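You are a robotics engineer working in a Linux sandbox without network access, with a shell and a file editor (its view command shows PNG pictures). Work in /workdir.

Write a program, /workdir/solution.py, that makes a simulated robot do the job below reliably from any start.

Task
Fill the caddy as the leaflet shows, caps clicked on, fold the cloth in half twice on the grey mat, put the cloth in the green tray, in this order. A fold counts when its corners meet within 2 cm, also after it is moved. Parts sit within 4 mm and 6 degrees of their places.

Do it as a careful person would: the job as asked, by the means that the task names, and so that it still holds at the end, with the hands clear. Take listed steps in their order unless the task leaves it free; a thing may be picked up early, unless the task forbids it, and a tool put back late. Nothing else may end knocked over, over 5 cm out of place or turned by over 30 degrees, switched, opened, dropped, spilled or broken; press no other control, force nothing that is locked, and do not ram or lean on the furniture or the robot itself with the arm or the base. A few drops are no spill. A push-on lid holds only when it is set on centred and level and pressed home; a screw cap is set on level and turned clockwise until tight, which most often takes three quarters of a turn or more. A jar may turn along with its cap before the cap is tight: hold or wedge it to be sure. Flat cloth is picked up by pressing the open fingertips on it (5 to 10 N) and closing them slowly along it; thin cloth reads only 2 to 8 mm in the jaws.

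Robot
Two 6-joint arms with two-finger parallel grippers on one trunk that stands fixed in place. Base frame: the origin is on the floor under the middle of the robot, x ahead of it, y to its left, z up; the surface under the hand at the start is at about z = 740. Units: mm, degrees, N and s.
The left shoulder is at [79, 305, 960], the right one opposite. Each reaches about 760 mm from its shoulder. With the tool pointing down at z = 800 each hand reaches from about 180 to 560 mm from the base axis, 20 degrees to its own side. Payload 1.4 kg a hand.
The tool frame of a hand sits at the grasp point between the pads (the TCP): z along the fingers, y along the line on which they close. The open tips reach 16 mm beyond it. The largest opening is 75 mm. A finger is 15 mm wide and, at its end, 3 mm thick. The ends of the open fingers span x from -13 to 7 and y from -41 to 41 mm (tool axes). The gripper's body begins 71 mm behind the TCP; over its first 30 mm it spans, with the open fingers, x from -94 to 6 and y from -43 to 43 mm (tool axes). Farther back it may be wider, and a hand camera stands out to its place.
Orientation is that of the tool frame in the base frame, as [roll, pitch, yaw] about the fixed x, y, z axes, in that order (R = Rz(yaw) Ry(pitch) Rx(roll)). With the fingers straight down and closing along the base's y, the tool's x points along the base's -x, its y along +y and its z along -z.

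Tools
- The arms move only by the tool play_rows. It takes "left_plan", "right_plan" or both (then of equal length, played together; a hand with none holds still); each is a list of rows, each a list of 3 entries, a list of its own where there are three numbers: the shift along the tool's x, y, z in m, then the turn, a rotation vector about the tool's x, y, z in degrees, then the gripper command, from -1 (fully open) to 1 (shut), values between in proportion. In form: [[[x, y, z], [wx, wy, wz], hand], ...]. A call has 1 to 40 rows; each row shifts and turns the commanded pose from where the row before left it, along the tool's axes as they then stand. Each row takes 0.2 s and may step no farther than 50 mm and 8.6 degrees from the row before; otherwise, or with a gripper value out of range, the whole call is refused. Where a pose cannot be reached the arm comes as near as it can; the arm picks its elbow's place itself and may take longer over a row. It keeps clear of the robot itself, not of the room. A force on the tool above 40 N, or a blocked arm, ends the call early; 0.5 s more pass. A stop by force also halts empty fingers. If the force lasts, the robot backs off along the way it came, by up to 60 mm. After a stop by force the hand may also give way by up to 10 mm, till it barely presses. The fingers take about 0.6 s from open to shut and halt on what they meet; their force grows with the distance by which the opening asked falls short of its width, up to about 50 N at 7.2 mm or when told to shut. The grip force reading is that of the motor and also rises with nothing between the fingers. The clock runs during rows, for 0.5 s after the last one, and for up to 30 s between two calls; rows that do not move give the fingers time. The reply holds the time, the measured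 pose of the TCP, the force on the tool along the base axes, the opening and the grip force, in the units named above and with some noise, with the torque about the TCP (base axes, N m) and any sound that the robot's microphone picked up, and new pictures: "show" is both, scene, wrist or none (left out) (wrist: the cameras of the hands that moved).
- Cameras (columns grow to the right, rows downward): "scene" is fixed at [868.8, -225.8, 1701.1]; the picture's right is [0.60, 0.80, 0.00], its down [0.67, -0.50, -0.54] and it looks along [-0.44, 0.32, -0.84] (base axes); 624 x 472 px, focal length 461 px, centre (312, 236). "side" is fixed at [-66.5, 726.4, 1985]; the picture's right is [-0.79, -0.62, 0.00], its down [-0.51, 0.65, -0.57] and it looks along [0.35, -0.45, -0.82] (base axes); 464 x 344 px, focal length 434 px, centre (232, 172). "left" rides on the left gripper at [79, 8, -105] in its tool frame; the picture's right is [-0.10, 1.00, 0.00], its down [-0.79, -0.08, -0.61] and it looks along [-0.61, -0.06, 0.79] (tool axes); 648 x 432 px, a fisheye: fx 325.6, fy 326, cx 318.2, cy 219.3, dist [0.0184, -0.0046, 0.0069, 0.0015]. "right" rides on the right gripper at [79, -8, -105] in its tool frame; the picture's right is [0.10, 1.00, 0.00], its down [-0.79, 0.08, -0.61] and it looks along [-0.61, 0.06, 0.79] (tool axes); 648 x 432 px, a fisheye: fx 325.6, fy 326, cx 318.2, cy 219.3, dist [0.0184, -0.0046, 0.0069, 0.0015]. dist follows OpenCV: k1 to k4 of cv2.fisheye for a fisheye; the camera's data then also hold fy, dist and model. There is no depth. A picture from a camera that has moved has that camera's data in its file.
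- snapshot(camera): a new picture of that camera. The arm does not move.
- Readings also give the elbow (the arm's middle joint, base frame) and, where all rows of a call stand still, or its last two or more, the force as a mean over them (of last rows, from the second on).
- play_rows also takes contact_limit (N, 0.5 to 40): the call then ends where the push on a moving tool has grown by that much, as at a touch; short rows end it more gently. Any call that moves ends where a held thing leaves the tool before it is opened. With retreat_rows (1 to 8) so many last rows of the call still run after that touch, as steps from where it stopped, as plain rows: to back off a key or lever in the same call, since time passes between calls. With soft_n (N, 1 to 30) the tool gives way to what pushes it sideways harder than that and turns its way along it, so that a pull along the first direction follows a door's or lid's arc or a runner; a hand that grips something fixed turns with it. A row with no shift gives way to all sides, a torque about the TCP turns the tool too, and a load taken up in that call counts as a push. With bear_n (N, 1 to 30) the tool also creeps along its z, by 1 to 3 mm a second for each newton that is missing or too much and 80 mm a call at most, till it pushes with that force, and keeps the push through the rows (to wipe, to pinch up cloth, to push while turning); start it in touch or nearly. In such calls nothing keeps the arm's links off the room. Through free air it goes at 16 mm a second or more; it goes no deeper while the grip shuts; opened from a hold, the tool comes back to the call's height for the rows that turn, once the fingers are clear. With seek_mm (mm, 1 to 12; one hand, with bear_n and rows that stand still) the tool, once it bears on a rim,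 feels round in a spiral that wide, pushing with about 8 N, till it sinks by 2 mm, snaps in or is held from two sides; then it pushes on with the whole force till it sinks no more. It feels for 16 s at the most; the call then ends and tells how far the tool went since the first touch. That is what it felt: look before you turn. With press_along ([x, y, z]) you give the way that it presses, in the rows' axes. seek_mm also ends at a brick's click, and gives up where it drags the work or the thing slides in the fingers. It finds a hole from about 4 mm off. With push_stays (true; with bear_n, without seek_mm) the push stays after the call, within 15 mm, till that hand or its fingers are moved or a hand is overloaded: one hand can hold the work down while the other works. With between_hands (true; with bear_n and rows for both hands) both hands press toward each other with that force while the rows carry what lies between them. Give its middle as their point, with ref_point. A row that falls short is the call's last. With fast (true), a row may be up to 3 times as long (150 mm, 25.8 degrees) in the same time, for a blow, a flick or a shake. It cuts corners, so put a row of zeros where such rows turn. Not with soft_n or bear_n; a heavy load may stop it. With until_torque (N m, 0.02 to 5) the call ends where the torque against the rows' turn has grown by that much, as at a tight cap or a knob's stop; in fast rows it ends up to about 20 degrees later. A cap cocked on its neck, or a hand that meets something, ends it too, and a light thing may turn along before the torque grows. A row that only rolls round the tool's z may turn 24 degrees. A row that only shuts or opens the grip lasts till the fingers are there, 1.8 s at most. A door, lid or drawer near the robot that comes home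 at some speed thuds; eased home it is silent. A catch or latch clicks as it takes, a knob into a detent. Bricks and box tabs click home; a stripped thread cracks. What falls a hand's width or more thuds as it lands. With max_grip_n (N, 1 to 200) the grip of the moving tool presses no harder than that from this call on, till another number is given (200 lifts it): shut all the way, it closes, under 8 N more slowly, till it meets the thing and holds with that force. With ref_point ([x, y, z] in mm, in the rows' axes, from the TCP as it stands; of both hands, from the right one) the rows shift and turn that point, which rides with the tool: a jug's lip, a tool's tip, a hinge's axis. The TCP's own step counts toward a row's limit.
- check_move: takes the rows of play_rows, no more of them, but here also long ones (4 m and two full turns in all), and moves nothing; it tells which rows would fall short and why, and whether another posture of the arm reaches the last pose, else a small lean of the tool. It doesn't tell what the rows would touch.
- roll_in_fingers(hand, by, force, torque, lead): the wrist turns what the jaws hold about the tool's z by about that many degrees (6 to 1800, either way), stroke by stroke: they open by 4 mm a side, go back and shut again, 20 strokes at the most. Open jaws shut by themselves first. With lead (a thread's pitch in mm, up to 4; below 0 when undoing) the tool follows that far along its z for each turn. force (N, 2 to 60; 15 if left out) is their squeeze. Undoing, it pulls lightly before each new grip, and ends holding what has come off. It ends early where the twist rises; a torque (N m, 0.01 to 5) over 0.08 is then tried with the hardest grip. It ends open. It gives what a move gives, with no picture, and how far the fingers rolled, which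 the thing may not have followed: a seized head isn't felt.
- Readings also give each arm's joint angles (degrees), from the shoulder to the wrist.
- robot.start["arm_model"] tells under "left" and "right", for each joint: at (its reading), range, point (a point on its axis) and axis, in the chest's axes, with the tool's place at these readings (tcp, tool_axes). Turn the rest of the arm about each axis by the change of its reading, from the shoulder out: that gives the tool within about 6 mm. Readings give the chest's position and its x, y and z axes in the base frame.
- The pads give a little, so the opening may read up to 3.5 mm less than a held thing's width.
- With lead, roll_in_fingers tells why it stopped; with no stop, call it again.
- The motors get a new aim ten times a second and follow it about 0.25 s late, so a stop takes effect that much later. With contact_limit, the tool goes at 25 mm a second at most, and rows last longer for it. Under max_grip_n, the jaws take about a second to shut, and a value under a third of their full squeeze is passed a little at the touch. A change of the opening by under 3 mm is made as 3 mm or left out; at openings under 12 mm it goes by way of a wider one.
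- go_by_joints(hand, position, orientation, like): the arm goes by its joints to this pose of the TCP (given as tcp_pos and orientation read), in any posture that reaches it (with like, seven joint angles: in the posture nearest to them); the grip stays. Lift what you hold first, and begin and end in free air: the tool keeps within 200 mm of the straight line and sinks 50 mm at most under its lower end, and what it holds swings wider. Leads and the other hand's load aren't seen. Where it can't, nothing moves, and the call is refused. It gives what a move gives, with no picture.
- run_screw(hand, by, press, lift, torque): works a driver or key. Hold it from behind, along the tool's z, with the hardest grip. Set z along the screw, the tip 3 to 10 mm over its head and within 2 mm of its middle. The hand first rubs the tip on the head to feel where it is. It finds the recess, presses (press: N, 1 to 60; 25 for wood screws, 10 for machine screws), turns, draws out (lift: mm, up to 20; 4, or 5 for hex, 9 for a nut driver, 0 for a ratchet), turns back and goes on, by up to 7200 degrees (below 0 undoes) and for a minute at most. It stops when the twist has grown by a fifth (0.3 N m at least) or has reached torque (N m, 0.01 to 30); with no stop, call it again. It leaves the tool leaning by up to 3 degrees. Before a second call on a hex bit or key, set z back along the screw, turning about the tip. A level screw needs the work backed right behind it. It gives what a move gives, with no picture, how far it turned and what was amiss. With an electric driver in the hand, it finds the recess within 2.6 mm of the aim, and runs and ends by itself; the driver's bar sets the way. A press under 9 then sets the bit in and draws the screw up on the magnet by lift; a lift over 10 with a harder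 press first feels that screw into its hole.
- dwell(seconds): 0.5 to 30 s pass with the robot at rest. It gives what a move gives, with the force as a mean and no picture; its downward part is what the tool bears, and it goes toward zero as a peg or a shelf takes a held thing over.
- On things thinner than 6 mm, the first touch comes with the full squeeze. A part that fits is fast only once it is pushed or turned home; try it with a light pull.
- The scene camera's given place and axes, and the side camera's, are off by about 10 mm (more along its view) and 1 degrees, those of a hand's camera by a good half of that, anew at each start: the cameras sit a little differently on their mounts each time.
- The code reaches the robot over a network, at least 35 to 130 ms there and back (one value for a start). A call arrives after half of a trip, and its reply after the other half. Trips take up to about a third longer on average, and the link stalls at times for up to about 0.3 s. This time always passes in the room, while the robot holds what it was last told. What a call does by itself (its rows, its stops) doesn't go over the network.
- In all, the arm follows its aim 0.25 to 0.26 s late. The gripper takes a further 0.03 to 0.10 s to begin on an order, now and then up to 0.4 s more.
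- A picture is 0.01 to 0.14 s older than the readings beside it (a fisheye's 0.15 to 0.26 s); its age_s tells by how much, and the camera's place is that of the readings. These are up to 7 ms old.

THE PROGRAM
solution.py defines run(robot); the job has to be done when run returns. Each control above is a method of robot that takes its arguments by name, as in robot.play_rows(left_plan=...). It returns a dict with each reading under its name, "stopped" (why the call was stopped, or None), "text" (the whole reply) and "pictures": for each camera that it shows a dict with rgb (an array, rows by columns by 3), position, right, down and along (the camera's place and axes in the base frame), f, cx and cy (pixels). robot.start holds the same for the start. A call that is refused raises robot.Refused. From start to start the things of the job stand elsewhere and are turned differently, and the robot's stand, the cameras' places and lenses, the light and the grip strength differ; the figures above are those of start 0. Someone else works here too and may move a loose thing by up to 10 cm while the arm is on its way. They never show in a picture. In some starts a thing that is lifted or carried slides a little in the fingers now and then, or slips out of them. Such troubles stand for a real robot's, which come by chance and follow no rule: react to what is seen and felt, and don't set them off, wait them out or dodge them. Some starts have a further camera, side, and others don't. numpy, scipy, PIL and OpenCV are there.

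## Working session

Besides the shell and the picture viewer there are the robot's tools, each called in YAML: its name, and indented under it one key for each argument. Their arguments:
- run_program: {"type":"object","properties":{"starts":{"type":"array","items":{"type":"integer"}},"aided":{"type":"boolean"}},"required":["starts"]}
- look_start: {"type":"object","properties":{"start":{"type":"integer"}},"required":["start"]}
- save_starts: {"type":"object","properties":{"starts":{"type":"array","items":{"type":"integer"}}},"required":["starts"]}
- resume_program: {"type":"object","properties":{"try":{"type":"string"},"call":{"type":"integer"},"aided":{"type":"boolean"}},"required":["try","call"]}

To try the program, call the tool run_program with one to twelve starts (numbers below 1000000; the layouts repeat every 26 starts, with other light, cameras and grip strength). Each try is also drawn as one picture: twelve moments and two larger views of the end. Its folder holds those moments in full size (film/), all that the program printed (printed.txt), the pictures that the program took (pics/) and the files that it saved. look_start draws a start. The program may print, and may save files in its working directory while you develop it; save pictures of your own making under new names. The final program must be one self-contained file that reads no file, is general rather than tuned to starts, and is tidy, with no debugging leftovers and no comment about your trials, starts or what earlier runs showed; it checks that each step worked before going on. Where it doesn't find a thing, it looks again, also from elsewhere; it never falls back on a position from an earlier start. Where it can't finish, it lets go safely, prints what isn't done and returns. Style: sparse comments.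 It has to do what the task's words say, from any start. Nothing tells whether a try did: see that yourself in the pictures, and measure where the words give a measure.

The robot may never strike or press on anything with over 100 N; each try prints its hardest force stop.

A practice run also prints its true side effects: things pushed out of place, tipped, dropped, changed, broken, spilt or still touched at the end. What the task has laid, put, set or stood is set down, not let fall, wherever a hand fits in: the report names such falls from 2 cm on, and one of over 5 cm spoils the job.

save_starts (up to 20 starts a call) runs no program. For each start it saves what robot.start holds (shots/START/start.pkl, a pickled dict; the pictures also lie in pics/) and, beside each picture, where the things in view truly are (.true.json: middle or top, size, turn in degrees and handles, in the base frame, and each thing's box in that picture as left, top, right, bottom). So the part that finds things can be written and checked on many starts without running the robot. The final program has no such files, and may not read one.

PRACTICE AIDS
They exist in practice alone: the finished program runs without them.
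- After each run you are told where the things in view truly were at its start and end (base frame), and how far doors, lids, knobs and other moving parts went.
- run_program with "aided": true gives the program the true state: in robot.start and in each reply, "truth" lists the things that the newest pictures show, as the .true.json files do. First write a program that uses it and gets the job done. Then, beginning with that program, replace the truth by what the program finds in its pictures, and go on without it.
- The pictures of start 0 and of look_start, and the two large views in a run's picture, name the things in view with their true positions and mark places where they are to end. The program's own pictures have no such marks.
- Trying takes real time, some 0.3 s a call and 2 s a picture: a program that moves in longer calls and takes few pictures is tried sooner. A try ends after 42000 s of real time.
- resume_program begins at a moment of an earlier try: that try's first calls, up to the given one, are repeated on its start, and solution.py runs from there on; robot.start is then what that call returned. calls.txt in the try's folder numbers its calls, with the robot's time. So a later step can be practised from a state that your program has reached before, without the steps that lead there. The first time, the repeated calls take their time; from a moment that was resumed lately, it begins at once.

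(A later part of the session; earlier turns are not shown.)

```bash
cd /workdir; sed 's/  */ /g; s/ None None/ /; s/\[\]//' runs/*_start25/out.txt
```

```text
 [400. 300. 950.] e [-1.1 -1.5 -0.7] [-0.31 -0.05 0.14 0.11 0.2 -0.35] [0.9, 0.1, 0.8]  2.2 
 [560. 300. 900.] e [-2.7 -0.1 -1.2] [-0.03 -0.32 0.62 -0.1 0.09 -0.13] [-1.4, 0.6, -0.8]  4.3 
x [561. 300. 900.] e [-1. -0.1 0.7] [-0.03 -0.29 0.31 -0.12 0.09 -0.13] [-1.8, -0.6, -0.2]  5.1 
x [562. 300. 900.] e [-1.3 -0.4 1.9] [-0.07 -0.51 0.39 -0.08 0.12 -0.16] [-3.0, 0.4, -1.0]  5.9 
x [563. 300. 900.] e [0. 0.3 2.1] [ 0.03 -0.31 0.13 -0.12 0.04 -0.1 ] [-1.2, 0.2, 0.0]  6.7 
x [564. 300. 900.] e [0.1 0.3 1.5] [ 0. -0.22 0.16 -0.24 0.15 -0.17] [-2.9, 0.4, -2.5]  7.4 
x [566. 300. 900.] e [-0.6 -0.3 1.2] [-0.06 -0.32 0.38 -0.37 0.11 -0.15] [-1.6, 0.4, -0.1]  8.2 
x [565. 300. 900.] e [ 0.4 -0.2 1.2] [-0.04 -0.13 0.11 -0.28 0.1 -0.14] [-1.6, -0.3, -0.3]  9.0 
x [564. 300. 900.] e [1.2 0.2 1. ] [-0.01 0.07 -0.2 -0.06 0.16 -0.18] [1.7, -0.2, 0.6]  9.7 
x [563. 300. 900.] e [ 0.4 0.1 -0.9] [ 0. 0.2 -0.13 0.03 0.06 -0.11] [2.6, -1.1, -0.3]  10.5 
x [562. 300. 900.] e [ 1.4 0.1 -1. ] [ 0. 0.4 -0.39 0.09 0.06 -0.11] [0.7, 0.0, -0.5]  11.3 
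x [560. 300. 900.] e [ 1.7 0.3 -0.6] [ 0.03 0.41 -0.51 0.2 0.04 -0.1 ] [2.0, -0.2, 0.3]  12.1 
y [560. 301. 900.] e [ 0.5 -0.5 -0.9] [-0.12 0.24 -0.27 0.23 0.24 -0.24] [2.0, -0.2, -0.4]  12.8 
y [560. 302. 900.] e [-0.2 -0.9 -1.6] [-0.18 0.19 -0.01 0.02 0.29 -0.27] [1.1, 0.0, -0.6]  13.6 
y [560. 303. 900.] e [ 0.1 -1.2 -1.7] [-0.21 0.26 -0.08 0.02 0.3 -0.35] [1.1, -0.1, -0.2]  14.4 
y [560. 304. 900.] e [-0.1 -1.3 -1.7] [-0.25 0.22 -0.02 0. 0.41 -0.43] [0.0, -0.3, -0.4]  15.1 
y [560. 306. 900.] e [-0.1 -0.4 -1.8] [-0.12 0.26 -0.13 0.17 0.31 -0.35] [-2.2, -0.4, -0.3]  15.9 
y [560. 305. 900.] e [ 0. -0.4 -1.8] [-0.13 0.27 -0.15 0.18 0.34 -0.3 ] [0.9, -0.7, 0.8]  16.7 
y [560. 304. 900.] e [ 0. 0.6 -1.8] [ 0.02 0.28 -0.16 0.18 0.21 -0.22] [0.5, 0.2, -0.9]  17.5 
y [560. 303. 900.] e [-0.2 0.2 -1.8] [-0.01 0.24 -0.1 0.16 0.16 -0.18] [0.9, -0.9, 0.3]  18.2 
y [560. 302. 900.] e [-0.2 1.2 -1.8] [ 0.13 0.24 -0.1 0.16 0.04 -0.09] [1.4, 0.4, -1.0]  19.0 
y [560. 300. 900.] e [-0.6 0.3 -2.2] [ 0.06 0.21 0.04 0.04 -0.07 -0.02] [1.1, -0.1, -0.4]  19.8 
z [560. 300. 901.] e [-0.6 0.1 -3. ] [ 0.03 0.3 0.13 -0.13 -0.04 -0.04] [0.7, 1.1, -1.5]  20.6 
z [560. 300. 902.] e [-0.5 0.5 -2.3] [ 0.09 0.22 0.14 -0.16 -0.09 -0.01] [0.8, 0.6, -0.5]  21.3 
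z [560. 300. 903.] e [-0.6 0.2 -3.4] [ 0.04 0.35 0.17 -0.22 -0.05 -0.03] [-1.3, -0.3, -1.9]  22.1 
z [560. 300. 904.] e [-0.6 0.7 -4.3] [ 0.09 0.45 0.26 -0.41 -0.01 -0.06] [-0.4, -1.0, -1.6]  22.9 
z [560. 300. 906.] e [-0.5 0.7 -3.2] [ 0.09 0.34 0.13 -0.17 -0.01 -0.06] [0.0, 0.4, -0.7]  23.6 
z [560. 300. 905.] e [-0.4 0.6 -2.3] [ 0.1 0.26 0.01 0.04 -0.1 0. ] [-0.8, 0.7, -0.9]  24.4 
z [560. 300. 904.] e [-0.4 0.5 -1.3] [ 0.09 0.14 -0.1 0.25 -0.09 -0.01] [-0.5, 0.2, -1.1]  25.2 
z [560. 300. 903.] e [ 0. 0.6 -0.2] [ 0.1 0.02 0.02 -0.04 -0.1 0. ] [0.2, 0.3, 2.2]  25.9 
z [560. 300. 902.] e [0. 0.6 0.9] [ 0.07 -0.1 -0.09 0.19 0. -0.07] [1.4, 0.6, 1.4]  26.7 
z [560. 300. 900.] e [0.7 1.3 2.5] [ 0.18 -0.2 -0.22 0.22 -0.08 -0.01] [-3.7, 0.3, 2.0]  27.5 
up [560. 300. 920.] e [-0.6 0.3 -3.6] [ 0.06 0.31 0.34 -0.45 -0.07 -0.02] [0.5, 0.1, -1.8]  29.1 
down [560. 300. 900.] e [ 0.3 -0.4 3.1] [-0.04 -0.35 -0.17 0.32 0.02 -0.08] [1.3, 0.3, 0.5]  30.6 
up [560. 300. 920.] e [-1.1 -0.3 -4. ] [-0.03 0.28 0.41 -0.39 0.01 -0.08] [0.6, 0.5, -0.8]  32.2 
down [560. 300. 900.] e [0.2 0.1 3.4] [ 0. -0.4 -0.17 0.37 0.06 -0.11] [-0.3, 1.4, 0.8]  33.8 
up [560. 300. 920.] e [ 0.1 0.5 -2.6] [ 0.06 0.34 0.04 -0.18 0.01 -0.08] [-0.8, -0.5, -0.6]  35.4 
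down [560. 300. 900.] e [0.9 0.2 3.9] [ 0.01 -0.35 -0.3 0.35 0.05 -0.11] [0.0, -0.3, 0.3]  36.9 
 [400. 300. 950.] e [ 0.7 -1. -2.8] [-0.19 0.35 0.28 -0.53 0.1 -0.17] [0.7, 1.0, -0.8]  39.1 
 [300. 330. 900.] e [ 1.7 -2.3 0.9] [-0.43 -0.22 -0.06 -0.22 -0.05 -0.63] [-0.7, 0.0, 0.7]  41.1 
 [250. 330. 800.] e [-0.4 -2.9 2.4] [-0.65 -0.89 0.23 0.36 -0.03 -0.75] [-0.3, -1.5, 1.5]  42.9 
 [250. 330. 775.] e [ 0.7 -0.8 2.5] [-0.16 -0.62 -0.11 0.54 -0.02 -0.36] [-0.3, -1.4, 2.6]  43.8 
press [250. 330. 771.] e [ 0.9 -0.6 1.9] [-0.14 -0.46 -0.12 0.38 -0.02 -0.24] [0.8, -0.8, 1.4] [0.49, 0.15, 1.12] None 45.0 
press [250. 330. 767.] e [ 0.5 -0.5 1.8] [-0.1 -0.51 -0.01 0.32 -0.02 -0.2 ] [0.0, 0.3, 1.3] [-0.09, -0.58, 1.32] None 46.2 
press [250. 330. 763.] e [ 1.1 -0.1 0.7] [-0.02 -0.16 -0.1 0.06 -0.03 -0.12] [0.6, -0.4, 1.2] [0.27, -0.59, 1.25] None 47.3 
press [250. 330. 759.] e [ 1.1 -0.2 1. ] [-0.04 -0.32 -0.01 0.03 -0.04 -0.14] [0.1, -0.4, 0.8] [-0.37, 0.15, 1.12] None 48.5 
press [250. 330. 755.] e [ 0.5 -0.1 1.2] [-0. -0.38 0.03 0.15 -0.03 -0.1 ] [-0.1, -1.0, 0.2] [-1.24, -0.68, 1.7] None 49.7 
press [250. 330. 751.] e [ 0.6 -0.3 4.5] [-0.05 -1.17 -0.11 1.08 -0.02 -0.15] [0.0, 0.0, 2.9]  50.5 ["left hand out of reach, approached as far as the arm can: row 1 (row 1: the arm would meet the robot's body; short by 3.0 mm and 0.0 degrees)"]
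press [250. 330. 747.] e [ 0.6 -0.3 8.5] [-0.05 -2.15 -0.24 2.2 -0.02 -0.15] [-0.8, -0.4, 2.5]  51.2 ["left hand out of reach, approached as far as the arm can: row 1 (row 1: the arm would meet the robot's body; short by 4.0 mm and 0.0 degrees)"]
press [250. 330. 743.] e [ 0.6 -0.3 12.5] [-0.05 -3.15 -0.36 3.31 -0.02 -0.15] [-1.2, 0.3, 3.2]  52.0 ["left hand out of reach, approached as far as the arm can: row 1 (row 1: the arm would meet the robot's body; short by 4.0 mm and 0.0 degrees)"]
press [250. 330. 739.] e [ 0.6 -0.3 16.5] [-0.05 -4.16 -0.45 4.41 -0.02 -0.15] [0.2, -1.0, 2.1]  52.8 ["left hand out of reach, approached as far as the arm can: row 1 (row 1: the arm would meet the robot's body; short by 4.0 mm and 0.0 degrees)"]
 [250. 330. 775.] e [-1.3 0.4 14.3] [ 0.16 -3.29 -0.69 3.98 -0. 0.06] [0.8, -1.0, -1.0]  54.0 
touch [250. 330. 735.] e [ 0.2 1.1 20.5] [ 0.23 -5.22 -0.47 5.48 0.07 0.13] [0.0, -0.9, 1.2]  56.0 ["left hand out of reach, approached as far as the arm can: row 2 (row 2: the arm would meet the robot's body; short by 4.0 mm and 0.0 degrees)"]
hold [250.2 331.1 755.5] e [ 0. -0.1 0. ] [-0.02 -0. 0. -0. 0. -0.02] [0.0, -0.3, 0.2] [0.24, -0.49, 0.67] None 57.0 
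lift [250.2 331.1 775.5] e [-1.6 0.5 -2.6] [ 0.21 0.6 0.22 -0.51 -0.06 0.21] [-0.1, 0.1, 0.0]  57.9 
bear [250.2 331.1 775.5] e [ 0.3 0.7 -20.2] [ 0.15 4.66 1.04 -5.8 -0.01 0.25] [0.6, 0.5, 3.6] [-0.22, -0.1, 2.94] None 59.9 ["left hand out of reach, approached as far as the arm can: row 7 (row 7: the arm would meet the robot's body; short by 0.0 mm and 0.0 degrees)"]
hold [250.5 331.8 755.3] e [-0.1 0. 0.1] [ 0. -0.04 0.02 0.02 -0. 0. ] [1.2, 0.4, 3.9] [0.27, 0.16, 3.53] None 60.9 
lift [250.5 331.8 775.3] e [-4.1 -0.5 -1.9] [ 0.05 0.18 0.61 -0.28 -0.03 -0.05] [-1.3, -0.3, -1.1]  61.8 
```

```bash
cd /workdir
python3 -c "
from sfm import *
from camlib import start
for h in ('left','right'):
  Z=[]
  LL=[start(s) for s in range(26)]+([r for s in (0,5,12) for r in pickle.load(open(f'runs/004_start{s}/log.pkl','rb')) if 'left' in r['pictures']] if h=='left' else [])
  for d in LL:
    c=d['pictures'][h];p,R=pose_of(d,h)
    Z.append(np.r_[R.T@(c['position']-p),Rotation.from_matrix(R.T@np.array([c['right'],c['down'],c['along']]).T).as_euler('xyz',degrees=True)])
  print(np.round(np.mean(Z,0),3).tolist(),np.std(Z,0))
from mont import mont
ims=[]
for s in (0,5,12):
    L=pickle.load(open(f'runs/004_start{s}/log.pkl','rb'))
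    G=np.array([r['pictures']['left']['rgb'][...,1] for r in L if 'left' in r['pictures']][:14])
    g=np.percentile(G,85,axis=0).astype(np.uint8)
    ims.append(cv2.cvtColor(g[150:260,190:470],cv2.COLOR_GRAY2BGR))
mont(ims,2,'tmp/a.png',3)
"
```

```text
[79.078, 8.748, -105.329, -37.756, 0.035, 95.577] [0.16 0.19 0.15 0.06 0.07 0.04]
[79.071, -6.608, -105.261, -37.744, 0.026, 84.4] [0.12 0.14 0.16 0.06 0.05 0.05]
```

View /workdir/tmp/a.png

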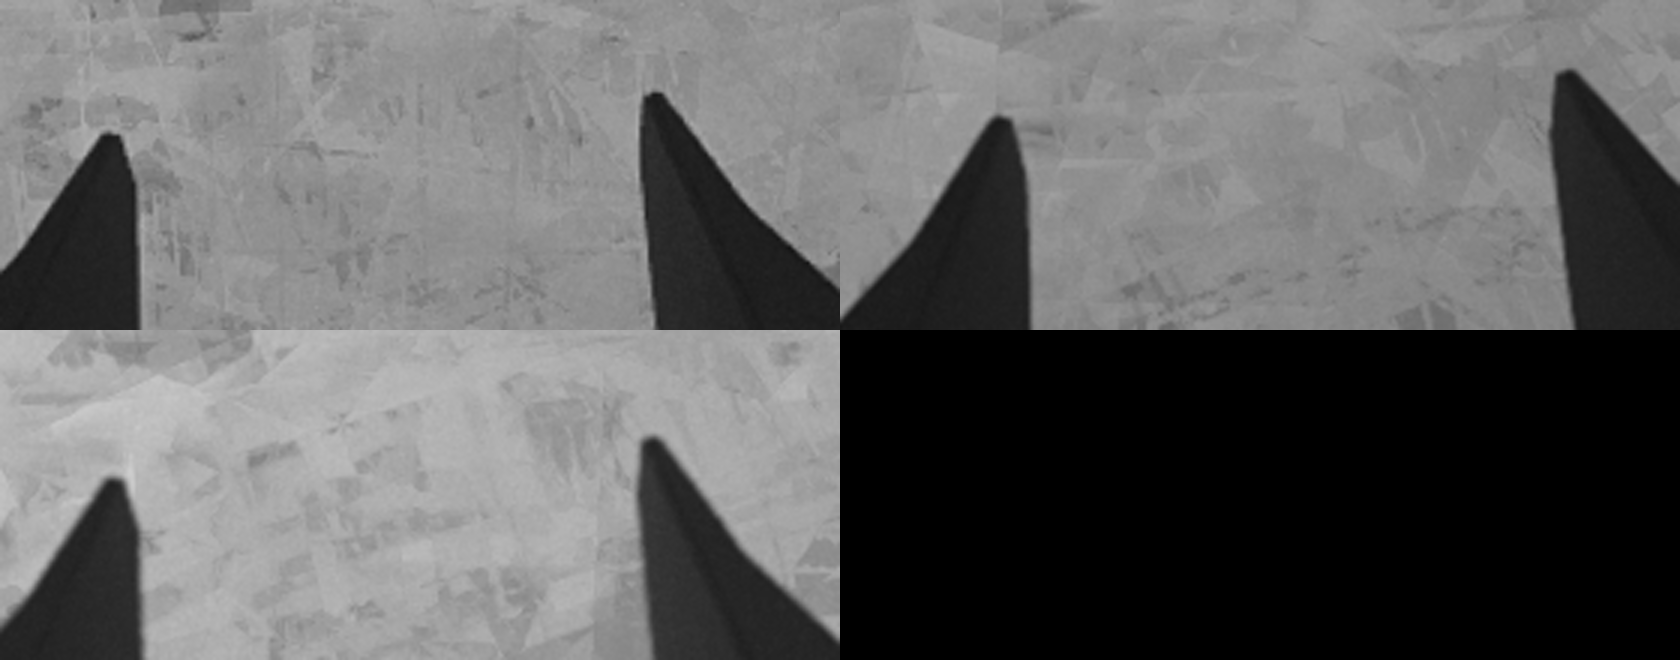

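```bash
cd /workdir; ls; cat src/a_kin.py; ls runs
```

```text
cal5.py
camlib.py
exp1.py
exp2.py
exp3.py
fit1.py
fit2.py
mont.py
ortho.py
pics
runs
sfm.py
shots
solution.py
src
start0
tmp
import cv2
import numpy as np
from scipy import ndimage
from scipy.spatial.transform import Rotation

UP = np.array([0., 0., 1.])
SHOULDER = {'left': np.array([60., 300., 960.]), 'right': np.array([60., -300., 960.])}
FLANGE_TO_TOOL = np.array([[0., 0., 1.], [0., 1., 0.], [-1., 0., 0.]])
TCP_IN_FLANGE = np.array([166.3, 0., -44.])
Q_LOW = np.array([-148., -88., 2., -88., -88., -118.])
Q_HIGH = np.array([148., 118., 175., 88., 88., 118.])


def unit(v):
    v = np.asarray(v, float)
    return v / np.maximum(np.linalg.norm(v, axis=-1, keepdims=True), 1e-12)


def norm(v):
    return np.linalg.norm(v, axis=-1)


def wrap(a, period=360.):
    return (a + period / 2) % period - period / 2


def heading(deg):
    return np.array([np.cos(np.radians(deg)), np.sin(np.radians(deg)), 0.])


def bearing(v):
    return float(np.degrees(np.arctan2(v[1], v[0])))


def rot(axis, deg):
    a = np.radians(deg)
    i, j = (axis + 1) % 3, (axis + 2) % 3
    R = np.zeros(np.shape(a) + (3, 3))
    R[..., axis, axis] = 1
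    R[..., i, i] = R[..., j, j] = np.cos(a)
    R[..., j, i] = np.sin(a)
    R[..., i, j] = -np.sin(a)
    return R


def turn(v):
    return Rotation.from_rotvec(v, degrees=True).as_matrix()


def turn_of(R):
    return Rotation.from_matrix(R).as_rotvec(degrees=True)


def aim(azimuth, pitch=0., lean=0.):
    """Tool axes: fingers down, swung forward by pitch and sideways by lean, facing azimuth."""
    return rot(2, azimuth) @ rot(0, lean) @ rot(1, -pitch) @ np.diag([-1., 1., -1.])


def chain(side, q):
    """Origins and axes of the six links, and the tool's pose."""
    q = np.asarray(q, float)
    R1 = rot(2, q[..., 0])
    R2 = R1 @ rot(1, q[..., 1])
    R3 = R2 @ rot(1, q[..., 2] - 90)
    R4 = R3 @ rot(1, q[..., 3])
    R5 = R4 @ rot(2, q[..., 4])
    R6 = R5 @ rot(0, q[..., 5])
    p2 = SHOULDER[side] + 20 * R1[..., 0]
    p3 = p2 + 264 * R2[..., 2]
    p4 = p3 + R3 @ np.array([245., 0., 60.])
    p5 = p4 + 74 * R4[..., 0]
    origins = [SHOULDER[side] + 0 * p2, p2, p3, p4, p5, p5]
    return origins, [R1, R2, R3, R4, R5, R6], p5 + R6 @ TCP_IN_FLANGE, R6 @ FLANGE_TO_TOOL


def forward(side, q):
    return chain(side, q)[2:]


def inverse(side, p, R):
    """Joint angles for a tool pose; NaN where the arm is too short."""
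    R6 = R @ FLANGE_TO_TOOL.T
    w = p - R6 @ TCP_IN_FLANGE - SHOULDER[side]
    q1 = np.degrees(np.arctan2(w[..., 1], w[..., 0]))
    M = rot(2, -q1) @ R6
    q5 = np.degrees(np.arcsin(np.clip(M[..., 1, 0], -1, 1)))
    s = np.arctan2(-M[..., 2, 0], M[..., 0, 0])
    q6 = np.degrees(np.arctan2(-M[..., 1, 2], M[..., 1, 1]))
    r = np.hypot(w[..., 0], w[..., 1]) - 20 - 74 * np.cos(s)
    z = w[..., 2] + 74 * np.sin(s)
    d, fore = np.hypot(r, z), np.hypot(245, 60)
    with np.errstate(invalid='ignore'):
        q2 = np.degrees(np.arctan2(r, z) - np.arccos((264 ** 2 + d * d - fore ** 2) / (2 * 264 * d)))
        q3 = 180 - np.degrees(np.arccos((264 ** 2 + fore ** 2 - d * d) / (2 * 264 * fore)) - np.arctan2(60, 245))
    return np.stack([q1, q2, q3, wrap(np.degrees(s) + 90 - q2 - q3), q5, q6], -1)


def slack(q):
    """Degrees left to the nearest joint limit (the stretched elbow counts as one)."""
    room = np.minimum(q - Q_LOW - [0, 0, 20, 0, 0, 0], Q_HIGH - q).min(-1)
    return np.where(np.isnan(room), -99., room)


def joints_of(reply, side):
    a = reply[side + '_joint angles']
    s = -1 if side == 'left' else 1
    return np.array([s * a[0], a[1], a[3], a[4], -s * (a[5] - 90), s * a[6]])


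def pose_of(reply, side):
    R = Rotation.from_euler('xyz', reply[side + '_orientation'], degrees=True).as_matrix()
    return np.array(reply[side + '_tcp_pos'], float), R
003_start0
004_start0
004_start12
004_start5
005_start16
006_start25
```

```bash
cd /workdir; cat sfm.py; cat fit2.py | head -80; cat exp3.py; cat camlib.py mont.py
```

```text
import sys, pickle, time
sys.path.insert(0,'/workdir/src')
from a_kin import *
import scipy.sparse as sp
np.set_printoptions(precision=2,suppress=True,linewidth=170)
K0=np.array([325.6,326.,318.2,219.3]);DIST=np.array([0.0184,-0.0046,0.0069,0.0015])
MOUNT={'left':(np.array([79.08,8.7,-105.28]),np.array([[-.097,.995,0],[-.787,-.077,-.612],[-.609,-.059,.791]]).T),
       'right':(np.array([79.08,-6.6,-105.28]),np.array([[.0975,.995,0],[-.787,.077,-.612],[-.609,.0595,.791]]).T)}
for k in MOUNT:
    u,_,v=np.linalg.svd(MOUNT[k][1]);MOUNT[k]=(MOUNT[k][0],u@v)
def pix(X,K=K0,k=DIST):
    r=np.hypot(X[...,0],X[...,1]);th=np.arctan2(r,X[...,2]);t2=th*th
    s=th*(1+t2*(k[0]+t2*(k[1]+t2*(k[2]+t2*k[3]))))/np.maximum(r,1e-9)
    return np.stack([K[2]+K[0]*X[...,0]*s,K[3]+K[1]*X[...,1]*s],-1)
def ray(uv,K=K0,k=DIST):
    x=(uv[...,0]-K[2])/K[0];y=(uv[...,1]-K[3])/K[1];td=np.maximum(np.hypot(x,y),1e-9);th=td.copy()
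    for _ in range(8):
        t2=th*th;th=td/(1+t2*(k[0]+t2*(k[1]+t2*(k[2]+t2*k[3]))))
    return np.stack([x/td*np.sin(th),y/td*np.sin(th),np.cos(th)],-1)
def tracks(L,side='left'):
    ims=[r['pictures'][side]['rgb'] for r in L]
    G=np.array([cv2.cvtColor(i,cv2.COLOR_RGB2GRAY) for i in ims])
    free=np.percentile(G,90,axis=0)>70
    free=cv2.erode(free.astype(np.uint8),np.ones((9,9)))
    sift=cv2.SIFT_create(1500,contrastThreshold=0.015,enable_precise_upscale=True)
    F=[]
    for g in G:
        k,d=sift.detectAndCompute(g,free)
        d=np.sqrt(d/d.sum(1,keepdims=True))
        F.append((np.array([x.pt for x in k]),d,np.array([x.size for x in k])))
    cams=[]
    for r in L:
        p,R=pose_of(r,side);cams.append((p+R@MOUNT[side][0],R@MOUNT[side][1]))
    off=np.cumsum([0]+[len(f[0]) for f in F]);E=[]
    for i in range(len(F)):
        for j in range(i):
            if cams[i][1][:,2]@cams[j][1][:,2]<0.6: continue
            S=F[i][1]@F[j][1].T
            b=S.argmax(1);s1=S[np.arange(len(b)),b];mut=S.argmax(0)[b]==np.arange(len(b));S[np.arange(len(b)),b]=0
            ok=mut&(np.sqrt(np.maximum(2-2*s1,0))<0.72*np.sqrt(2-2*S.max(1)))
            a=np.nonzero(ok)[0];b=b[ok]
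            ra=ray(F[i][0][a]);rb=ray(F[j][0][b])
            wa=ra@cams[i][1].T;wb=rb@cams[j][1].T;t=unit(cams[i][0]-cams[j][0])
            ok=np.abs(np.sum(unit(np.cross(t,wa))*wb,1))<0.12
            if ok.sum()<15: continue
            a,b,ra,rb=a[ok],b[ok],ra[ok],rb[ok]
            _,m=cv2.findEssentialMat(ra[:,:2]/ra[:,2:],rb[:,:2]/rb[:,2:],np.eye(3),cv2.RANSAC,0.99,0.003)
            if m is None or m.sum()<12: continue
            m=m.ravel()>0
            E.append(np.c_[a[m]+off[i],b[m]+off[j]])
    E=np.concatenate(E)
    n,lab=sp.csgraph.connected_components(sp.coo_matrix((np.ones(len(E)),E.T),shape=(off[-1],)*2),directed=False)
    img=np.repeat(np.arange(len(F)),np.diff(off));uv=np.concatenate([f[0] for f in F]);sz=np.concatenate([f[2] for f in F])
    keep=np.bincount(lab)[lab]>=4
    img,uv,lab,sz=img[keep],uv[keep],np.unique(lab[keep],return_inverse=True)[1],sz[keep]
    return img,uv,lab,sz,cams
def triang(c,R,img,uv,lab,w=None):
    d=np.einsum('nij,nj->ni',R[img],ray(uv));A=np.eye(3)-d[:,:,None]*d[:,None,:]
    if w is not None: A=A*w[:,None,None]
    n=lab.max()+1;M=np.zeros((n,3,3));b=np.zeros((n,3));np.add.at(M,lab,A);np.add.at(b,lab,np.einsum('nij,nj->ni',A,c[img]))
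    return np.linalg.solve(M+1e-6*np.eye(3),b[...,None])[...,0]
def ba(model,x0,sig,img,uv,lab,sz,X=None,iters=12,scales=(8,4,2,1,.7),verbose=True,x=None):
    """model(x)->(c,R,K). x0 prior mean, sig prior sigma"""
    x=x0.copy() if x is None else x.copy();c,R,K=model(x);N=len(c)
    if X is None: X=triang(c,R,img,uv,lab)
    n=len(X)
    for it in range(iters):
        c,R,K=model(x)
        D=np.zeros((N*6+4,len(x)))
        for k in range(len(x)):
            y=x.copy();y[k]+=1e-4;c2,R2,K2=model(y)
            W=R2@R.transpose(0,2,1);D[:-4,k]=np.c_[c2-c,W[:,2,1],W[:,0,2],W[:,1,0]].ravel()/1e-4;D[-4:,k]=(K2-K)/1e-4
        d=X[lab]-c[img];Xc=np.einsum('nji,nj->ni',R[img],d);u=pix(Xc,K);r=u-uv
        Jc=np.stack([(pix(Xc+1e-3*e,K)-u)/1e-3 for e in np.eye(3)],-1)
        JX=Jc@R[img].transpose(0,2,1)
        Jp=np.concatenate([-JX,np.cross(JX,d[:,None,:])],-1)
        JK=np.zeros((len(u),2,4));JK[:,0,0]=(u[:,0]-K[2])/K[0];JK[:,1,1]=(u[:,1]-K[3])/K[1];JK[:,0,2]=1;JK[:,1,3]=1
        s0=0.25+0.04*sz
        s=scales[min(it,len(scales)-1)]*s0/0.35;e=norm(r)
        w=np.sqrt(1/(1+(e/s)**2)**2)/s0
        rows=np.arange(2*len(u)).reshape(-1,2,1)
        A=sp.csr_matrix(((np.concatenate([Jp,JK],-1)*w[:,None,None]).ravel(),(np.repeat(rows,10,2).ravel(),np.repeat(np.c_[img[:,None]*6+np.arange(6),np.tile(N*6+np.arange(4),(len(u),1))][:,None,:],2,1).ravel())),shape=(2*len(u),N*6+4))
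        B=sp.csr_matrix(((JX*w[:,None,None]).ravel(),(np.repeat(rows,3,2).ravel(),np.repeat((lab[:,None]*3+np.arange(3))[:,None,:],2,1).ravel())),shape=(2*len(u),n*3))
        rw=(r*w[:,None]).ravel()
        V=np.zeros((n,3,3));np.add.at(V,lab,np.einsum('nki,nkj->nij',JX,JX)*(w*w)[:,None,None]);Vi=np.linalg.inv(V+1e-4*np.eye(3))
        Vi=sp.bsr_matrix((Vi,np.arange(n),np.arange(n+1)))
        Wm=A.T@B;gb=B.T@rw
        S=(A.T@A-Wm@Vi@Wm.T).toarray();g=A.T@rw-Wm@(Vi@gb)
        H=D.T@S@D+np.diag(1/sig**2);dx=-np.linalg.solve(H,D.T@g+(x-x0)/sig**2)
        x+=dx;X=X-(Vi@(gb+Wm.T@(D@dx))).reshape(-1,3)
        if verbose and it in(0,iters-1): print(it,'median',np.median(e).round(3),'inl',(e<1).mean().round(3))
    return x,X,np.linalg.inv(H),e
if __name__=='__main__':
    for s in (0,5,12):
        L=pickle.load(open(f'runs/004_start{s}/log.pkl','rb'));L=[r for r in L if 'left' in r['pictures']]
        t=time.time();img,uv,lab,sz,cams=tracks(L);print(len(img),lab.max(),np.bincount(img),time.time()-t)
        pickle.dump((img,uv,lab,sz,[{k:v for k,v in r.items() if k!='pictures'} for r in L]),open(f'tmp/tr{s}.pkl','wb'))
from sfm import *
def torques(side,q):
    O,F,p,R=chain(side,q)
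    ax=[F[0][...,2],F[1][...,1],F[2][...,1],F[3][...,1],F[4][...,2],F[5][...,0]]
    com=[O[0],(O[1]+O[2])/2,(O[2]+O[3])/2+20*F[2][...,2],(O[3]+O[4])/2,O[4]+20*F[4][...,0],O[4]+F[5]@np.array([80.,0,-10])]
    m=[0,1.47,.98,.47,.4,.8]
    T=np.zeros(np.shape(q))
    for j in range(6):
        for k in range(j,6):
            T[...,j]+=np.sum(np.cross(com[k]-O[j],[0,0,-9.81*m[k]])*ax[j],-1)/1000
    return T
if __name__=='__main__':
  for s in (0,5,12):
    img,uv,lab,sz,L=pickle.load(open(f'tmp/tr{s}.pkl','rb'));N=len(L)
    x,X,e,Q,cnt=pickle.load(open(f'tmp/fit{s}.pkl','rb'))
    T=torques('left',Q);dirn=np.sign(np.diff(Q,axis=0,prepend=Q[:1]))
    if s==0: print(T.mean(0),T.std(0))
    for name,feats in (('none',[]),('flex',[T-T.mean(0)]),('dir',[dirn]),('sgn',[np.tanh(T/.05)]),('scale',[(Q-Q.mean(0))/50]),('flex+dir',[T-T.mean(0),dirn]),('flex+dir+sgn',[T-T.mean(0),dirn,np.tanh(T/.05)])):
        nf=6*len(feats)
        def model(x):
            q=Q+x[:6]+x[16+nf:].reshape(N,6)
            for k,f in enumerate(feats): q=q+f*x[16+6*k:22+6*k]
            p,R=forward('left',q)
            return p+R@(MOUNT['left'][0]+x[6:9]),R@turn(x[9:12])@MOUNT['left'][1],K0+x[12:16]
        sig=np.r_[[.01,2,2,2,2,2],[6]*3,[1]*3,[3]*4,np.ones(nf),np.full(N*6,.1)]
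        xi=np.r_[x[:16],np.zeros(nf),x[16:]]
        y,X2,C,e=ba(model,0*sig,sig,img,uv,lab,sz,X=X,x=xi,scales=(1,.7),iters=4,verbose=False)
        eps=y[16+nf:].reshape(N,6)
        print(s,name,'eps',np.round(eps.std(0)*100),'med',np.median(e).round(3),'off',y[:6],'f',y[16:16+nf])

import pickle
def run(robot):
    st = robot.start
    h = 'left'
    cmd = list(pose_of(st, h))
    out = open('out.txt', 'w')
    def line(p, R, n=None, g=1, still=1, tag='', **kw):
        p0, R0 = cmd
        p = np.array(p, float)
        rv = turn_of(R0.T @ R)
        n = n or int(max(1, np.ceil(norm(p - p0) / 25), np.ceil(norm(rv) / 5)))
        rows = [[list((R0 @ turn(rv * i / n)).T @ (p - p0) / n / 1000), list(rv / n), g] for i in range(n)] + [[[0, 0, 0], [0, 0, 0], g]] * still
        r = robot.play_rows(left_plan=rows, **kw)
        cmd[:] = p, R
        pm, Rm = pose_of(r, h)
        print(tag, np.round(p, 1), 'e', np.round(pm - p, 1), np.round(inverse(h, pm, Rm) - inverse(h, p, R), 2), r['left_ft_force'], r.get('left_mean force'), r['stopped'], r['clock'], [l for l in r['text'].split('\n') if not l.startswith(('left_', 'right_', 'chest', 'clock', 'left joints'))], file=out)
        return r
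    R = aim(0, 55)
    p = np.array([560., 300, 900])
    line([400, 300, 950], aim(0, 30)); line(p, R)
    for ax in range(3):
        for d in (1, 2, 3, 4, 6, 5, 4, 3, 2, 0):
            line(p + d * np.eye(3)[ax], R, still=0, tag='xyz'[ax])
    for k in range(3):
        line(p + [0, 0, 20], R, n=4, tag='up')
        line(p, R, n=4, tag='down')
    R = aim(0, 0)
    line([400, 300, 950], aim(0, 30)); line([300, 330, 900], R); line([250, 330, 800], R); line([250, 330, 775], R)
    for z in range(771, 735, -4): line([250, 330, z], R, still=2, tag='press')
    line([250, 330, 775], R)
    r = line([250, 330, 735], R, contact_limit=4, tag='touch')
    cmd[:] = pose_of(r, h)
    line(cmd[0], cmd[1], tag='hold')
    line(cmd[0] + [0, 0, 20], cmd[1], tag='lift')
    r = line(cmd[0], cmd[1], still=10, bear_n=7, tag='bear')
    cmd[:] = pose_of(r, h)
    line(cmd[0], cmd[1], tag='hold')
    line(cmd[0] + [0, 0, 20], cmd[1], tag='lift')
import numpy as np, cv2, json, pickle, glob
def proj(c, P):
    P=np.asarray(P,float)
    Rm=np.array([c['right'],c['down'],c['along']])
    q=(P-np.array(c['position']))@Rm.T
    if c.get('model')=='fisheye':
        r=np.hypot(q[...,0],q[...,1]); th=np.arctan2(r,q[...,2]); k=c['dist']
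        td=th*(1+k[0]*th**2+k[1]*th**4+k[2]*th**6+k[3]*th**8)
        s=td/np.maximum(r,1e-9)
        return np.stack([c['cx']+c['f']*q[...,0]*s,c['cy']+c['fy']*q[...,1]*s],-1)
    return np.stack([c['cx']+c['f']*q[...,0]/q[...,2],c['cy']+c['f']*q[...,1]/q[...,2]],-1)
def truth(s):
    T={}
    for f in glob.glob(f'/workdir/shots/{s}/pics/*.true.json'):
        for t in json.load(open(f))['things']: T[t['name']]=t
    return T
def start(s): return pickle.load(open(f'/workdir/shots/{s}/start.pkl','rb'))
import sys, cv2, numpy as np
def mont(files, cols, out, scale=1.0, labels=None):
    ims=[cv2.imread(f) if isinstance(f,str) else f for f in files]
    ims=[cv2.resize(i,None,fx=scale,fy=scale,interpolation=cv2.INTER_AREA if scale<1 else cv2.INTER_CUBIC) for i in ims]
    h=max(i.shape[0] for i in ims); w=max(i.shape[1] for i in ims)
    rows=(len(ims)+cols-1)//cols
    M=np.zeros((rows*h,cols*w,3),np.uint8)
    for k,i in enumerate(ims):
        r,c=divmod(k,cols); M[r*h:r*h+i.shape[0],c*w:c*w+i.shape[1]]=i
        if labels: cv2.putText(M,str(labels[k]),(c*w+5,r*h+20),0,0.6,(0,255,255),2)
    cv2.imwrite(out,M)
```

View /workdir/start0/pics/000_scene.png

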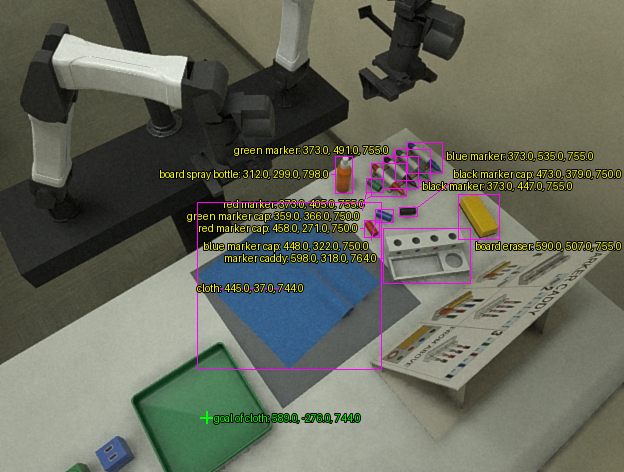

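```bash
cd /workdir; python3 -c "
from camlib import *
from mont import mont
for s in range(26):
    T=truth(s)
    g=lambda n:T.get(n)
    def f(n):
        t=g(n)
        if t is None: return '-'
        m=t.get('middle') or t.get('top')
        return '%d,%d,%s'%(m[0],m[1],t.get('turn',''))
    print(s,'|'.join(f(n) for n in ['red marker','marker caddy','board eraser','board spray bottle','black marker cap','blue marker cap','red marker cap','green marker cap','cloth']))
print(truth(0).keys()); print(truth(0)['cloth']); print(truth(0)['marker caddy'])
mont([f'shots/{s}/pics/000_{c}.png' for s in (0,1,18) for c in ('left','right')],2,'tmp/a.png',0.9)
"; ls shots/0/pics
```

```text
000_left.json
000_left.png
000_left.true.json
000_right.json
000_right.png
000_right.true.json
000_scene.json
000_scene.png
000_scene.true.json
000_side.json
000_side.png
000_side.true.jsonTraceback (most recent call last):
  File "<string>", line 12, in <module>
    print(s,'|'.join(f(n) for n in ['red marker','marker caddy','board eraser','board spray bottle','black marker cap','blue marker cap','red marker cap','green marker cap','cloth']))
            ~~~~~~~~^^^^^^^^^^^^^^^^^^^^^^^^^^^^^^^^^^^^^^^^^^^^^^^^^^^^^^^^^^^^^^^^^^^^^^^^^^^^^^^^^^^^^^^^^^^^^^^^^^^^^^^^^^^^^^^^^^^^^^^^^^^^^^^^^^^^^^^^^^^^^^^^^^^^^^^^^^^^^^^^^^
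  File "<string>", line 12, in <genexpr>
    print(s,'|'.join(f(n) for n in ['red marker','marker caddy','board eraser','board spray bottle','black marker cap','blue marker cap','red marker cap','green marker cap','cloth']))
                     ~^^^
  File "<string>", line 11, in f
    return '%d,%d,%s'%(m[0],m[1],t.get('turn',''))
                       ~^^^
TypeError: 'NoneType' object is not subscriptable
```

View /workdir/tmp/a.png

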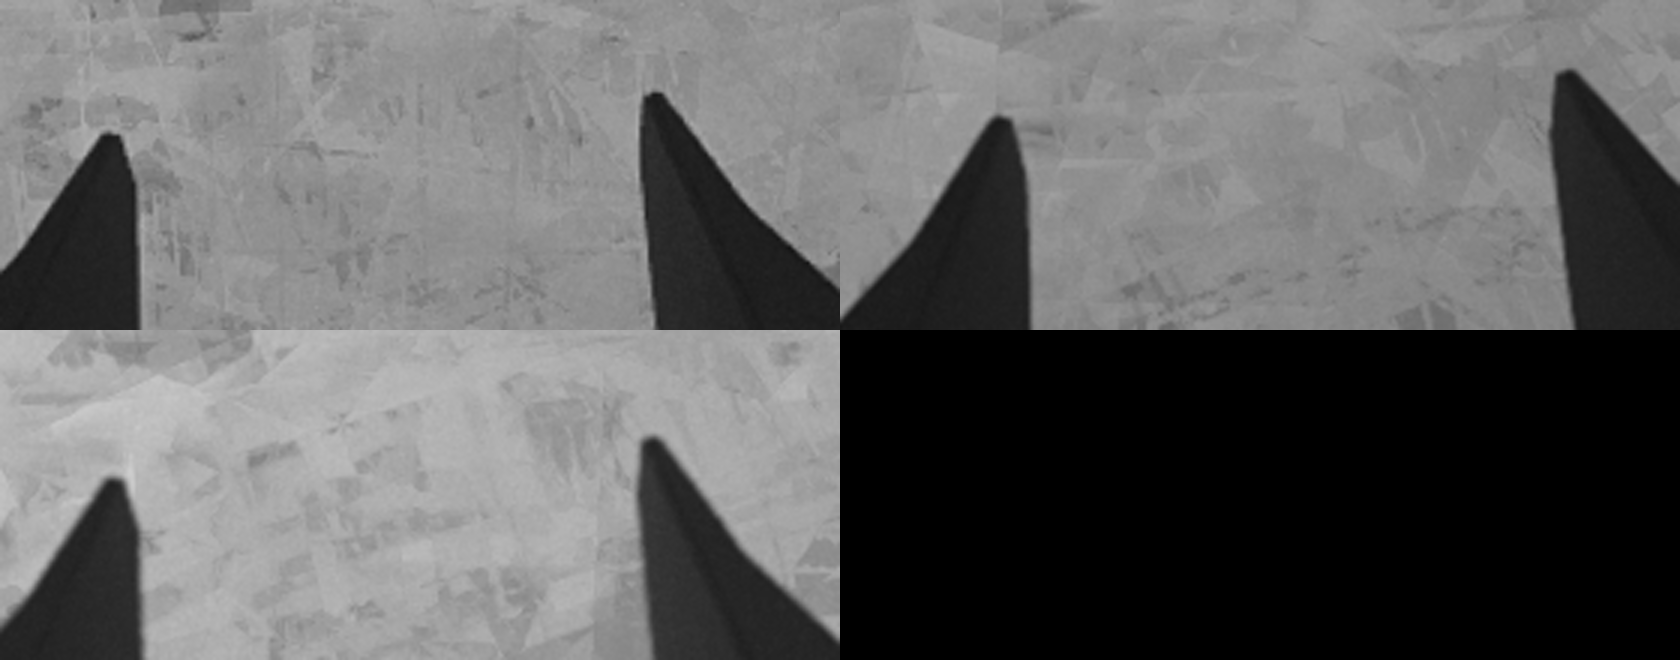

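```bash
cd /workdir; python3 -c "
from camlib import *
from mont import mont
T=truth(0);print(list(T.keys())); print(T['cloth']); print(T['marker caddy']);print(T['red marker cap'])
mont([f'shots/{s}/pics/000_{c}.png' for s in (0,1,18) for c in ('left','right')],2,'tmp/a.png',0.9)
"
```

```text
['marker caddy', 'black marker', 'blue marker', 'red marker', 'green marker', 'board eraser', 'board spray bottle', 'black marker cap', 'blue marker cap', 'red marker cap', 'green marker cap', 'cloth', 'grey mat', 'tray']
{'name': 'cloth', 'centre': [445.0, 37.0, 744.0], 'corners': [[580.0, 196.0, 743.0], [273.0, 169.0, 741.0], [312.0, -134.0, 743.0], [617.0, -90.0, 743.0]], 'top_z': 758.0, 'own_corners': [[273.0, 169.0, 741.0], [312.0, -134.0, 743.0], [617.0, -90.0, 743.0], [580.0, 196.0, 743.0]], 'lies_open': 0.99, 'box': [30, 61, 244, 272]}
{'name': 'marker caddy', 'centre': [598.0, 318.0, 764.0], 'size': [180.0, 100.0, 46.0], 'yaw': 62.0, 'tilt': 1, 'foot_top_z': [740.0, 788.0], 'box': [249, 214, 376, 292]}
{'name': 'red marker cap', 'centre': [458.0, 271.0, 750.0], 'size': [20.0, 20.0, 40.0], 'yaw': -10.0, 'tilt': 90, 'foot_top_z': [740.0, 760.0], 'box': [255, 169, 271, 201]}
```

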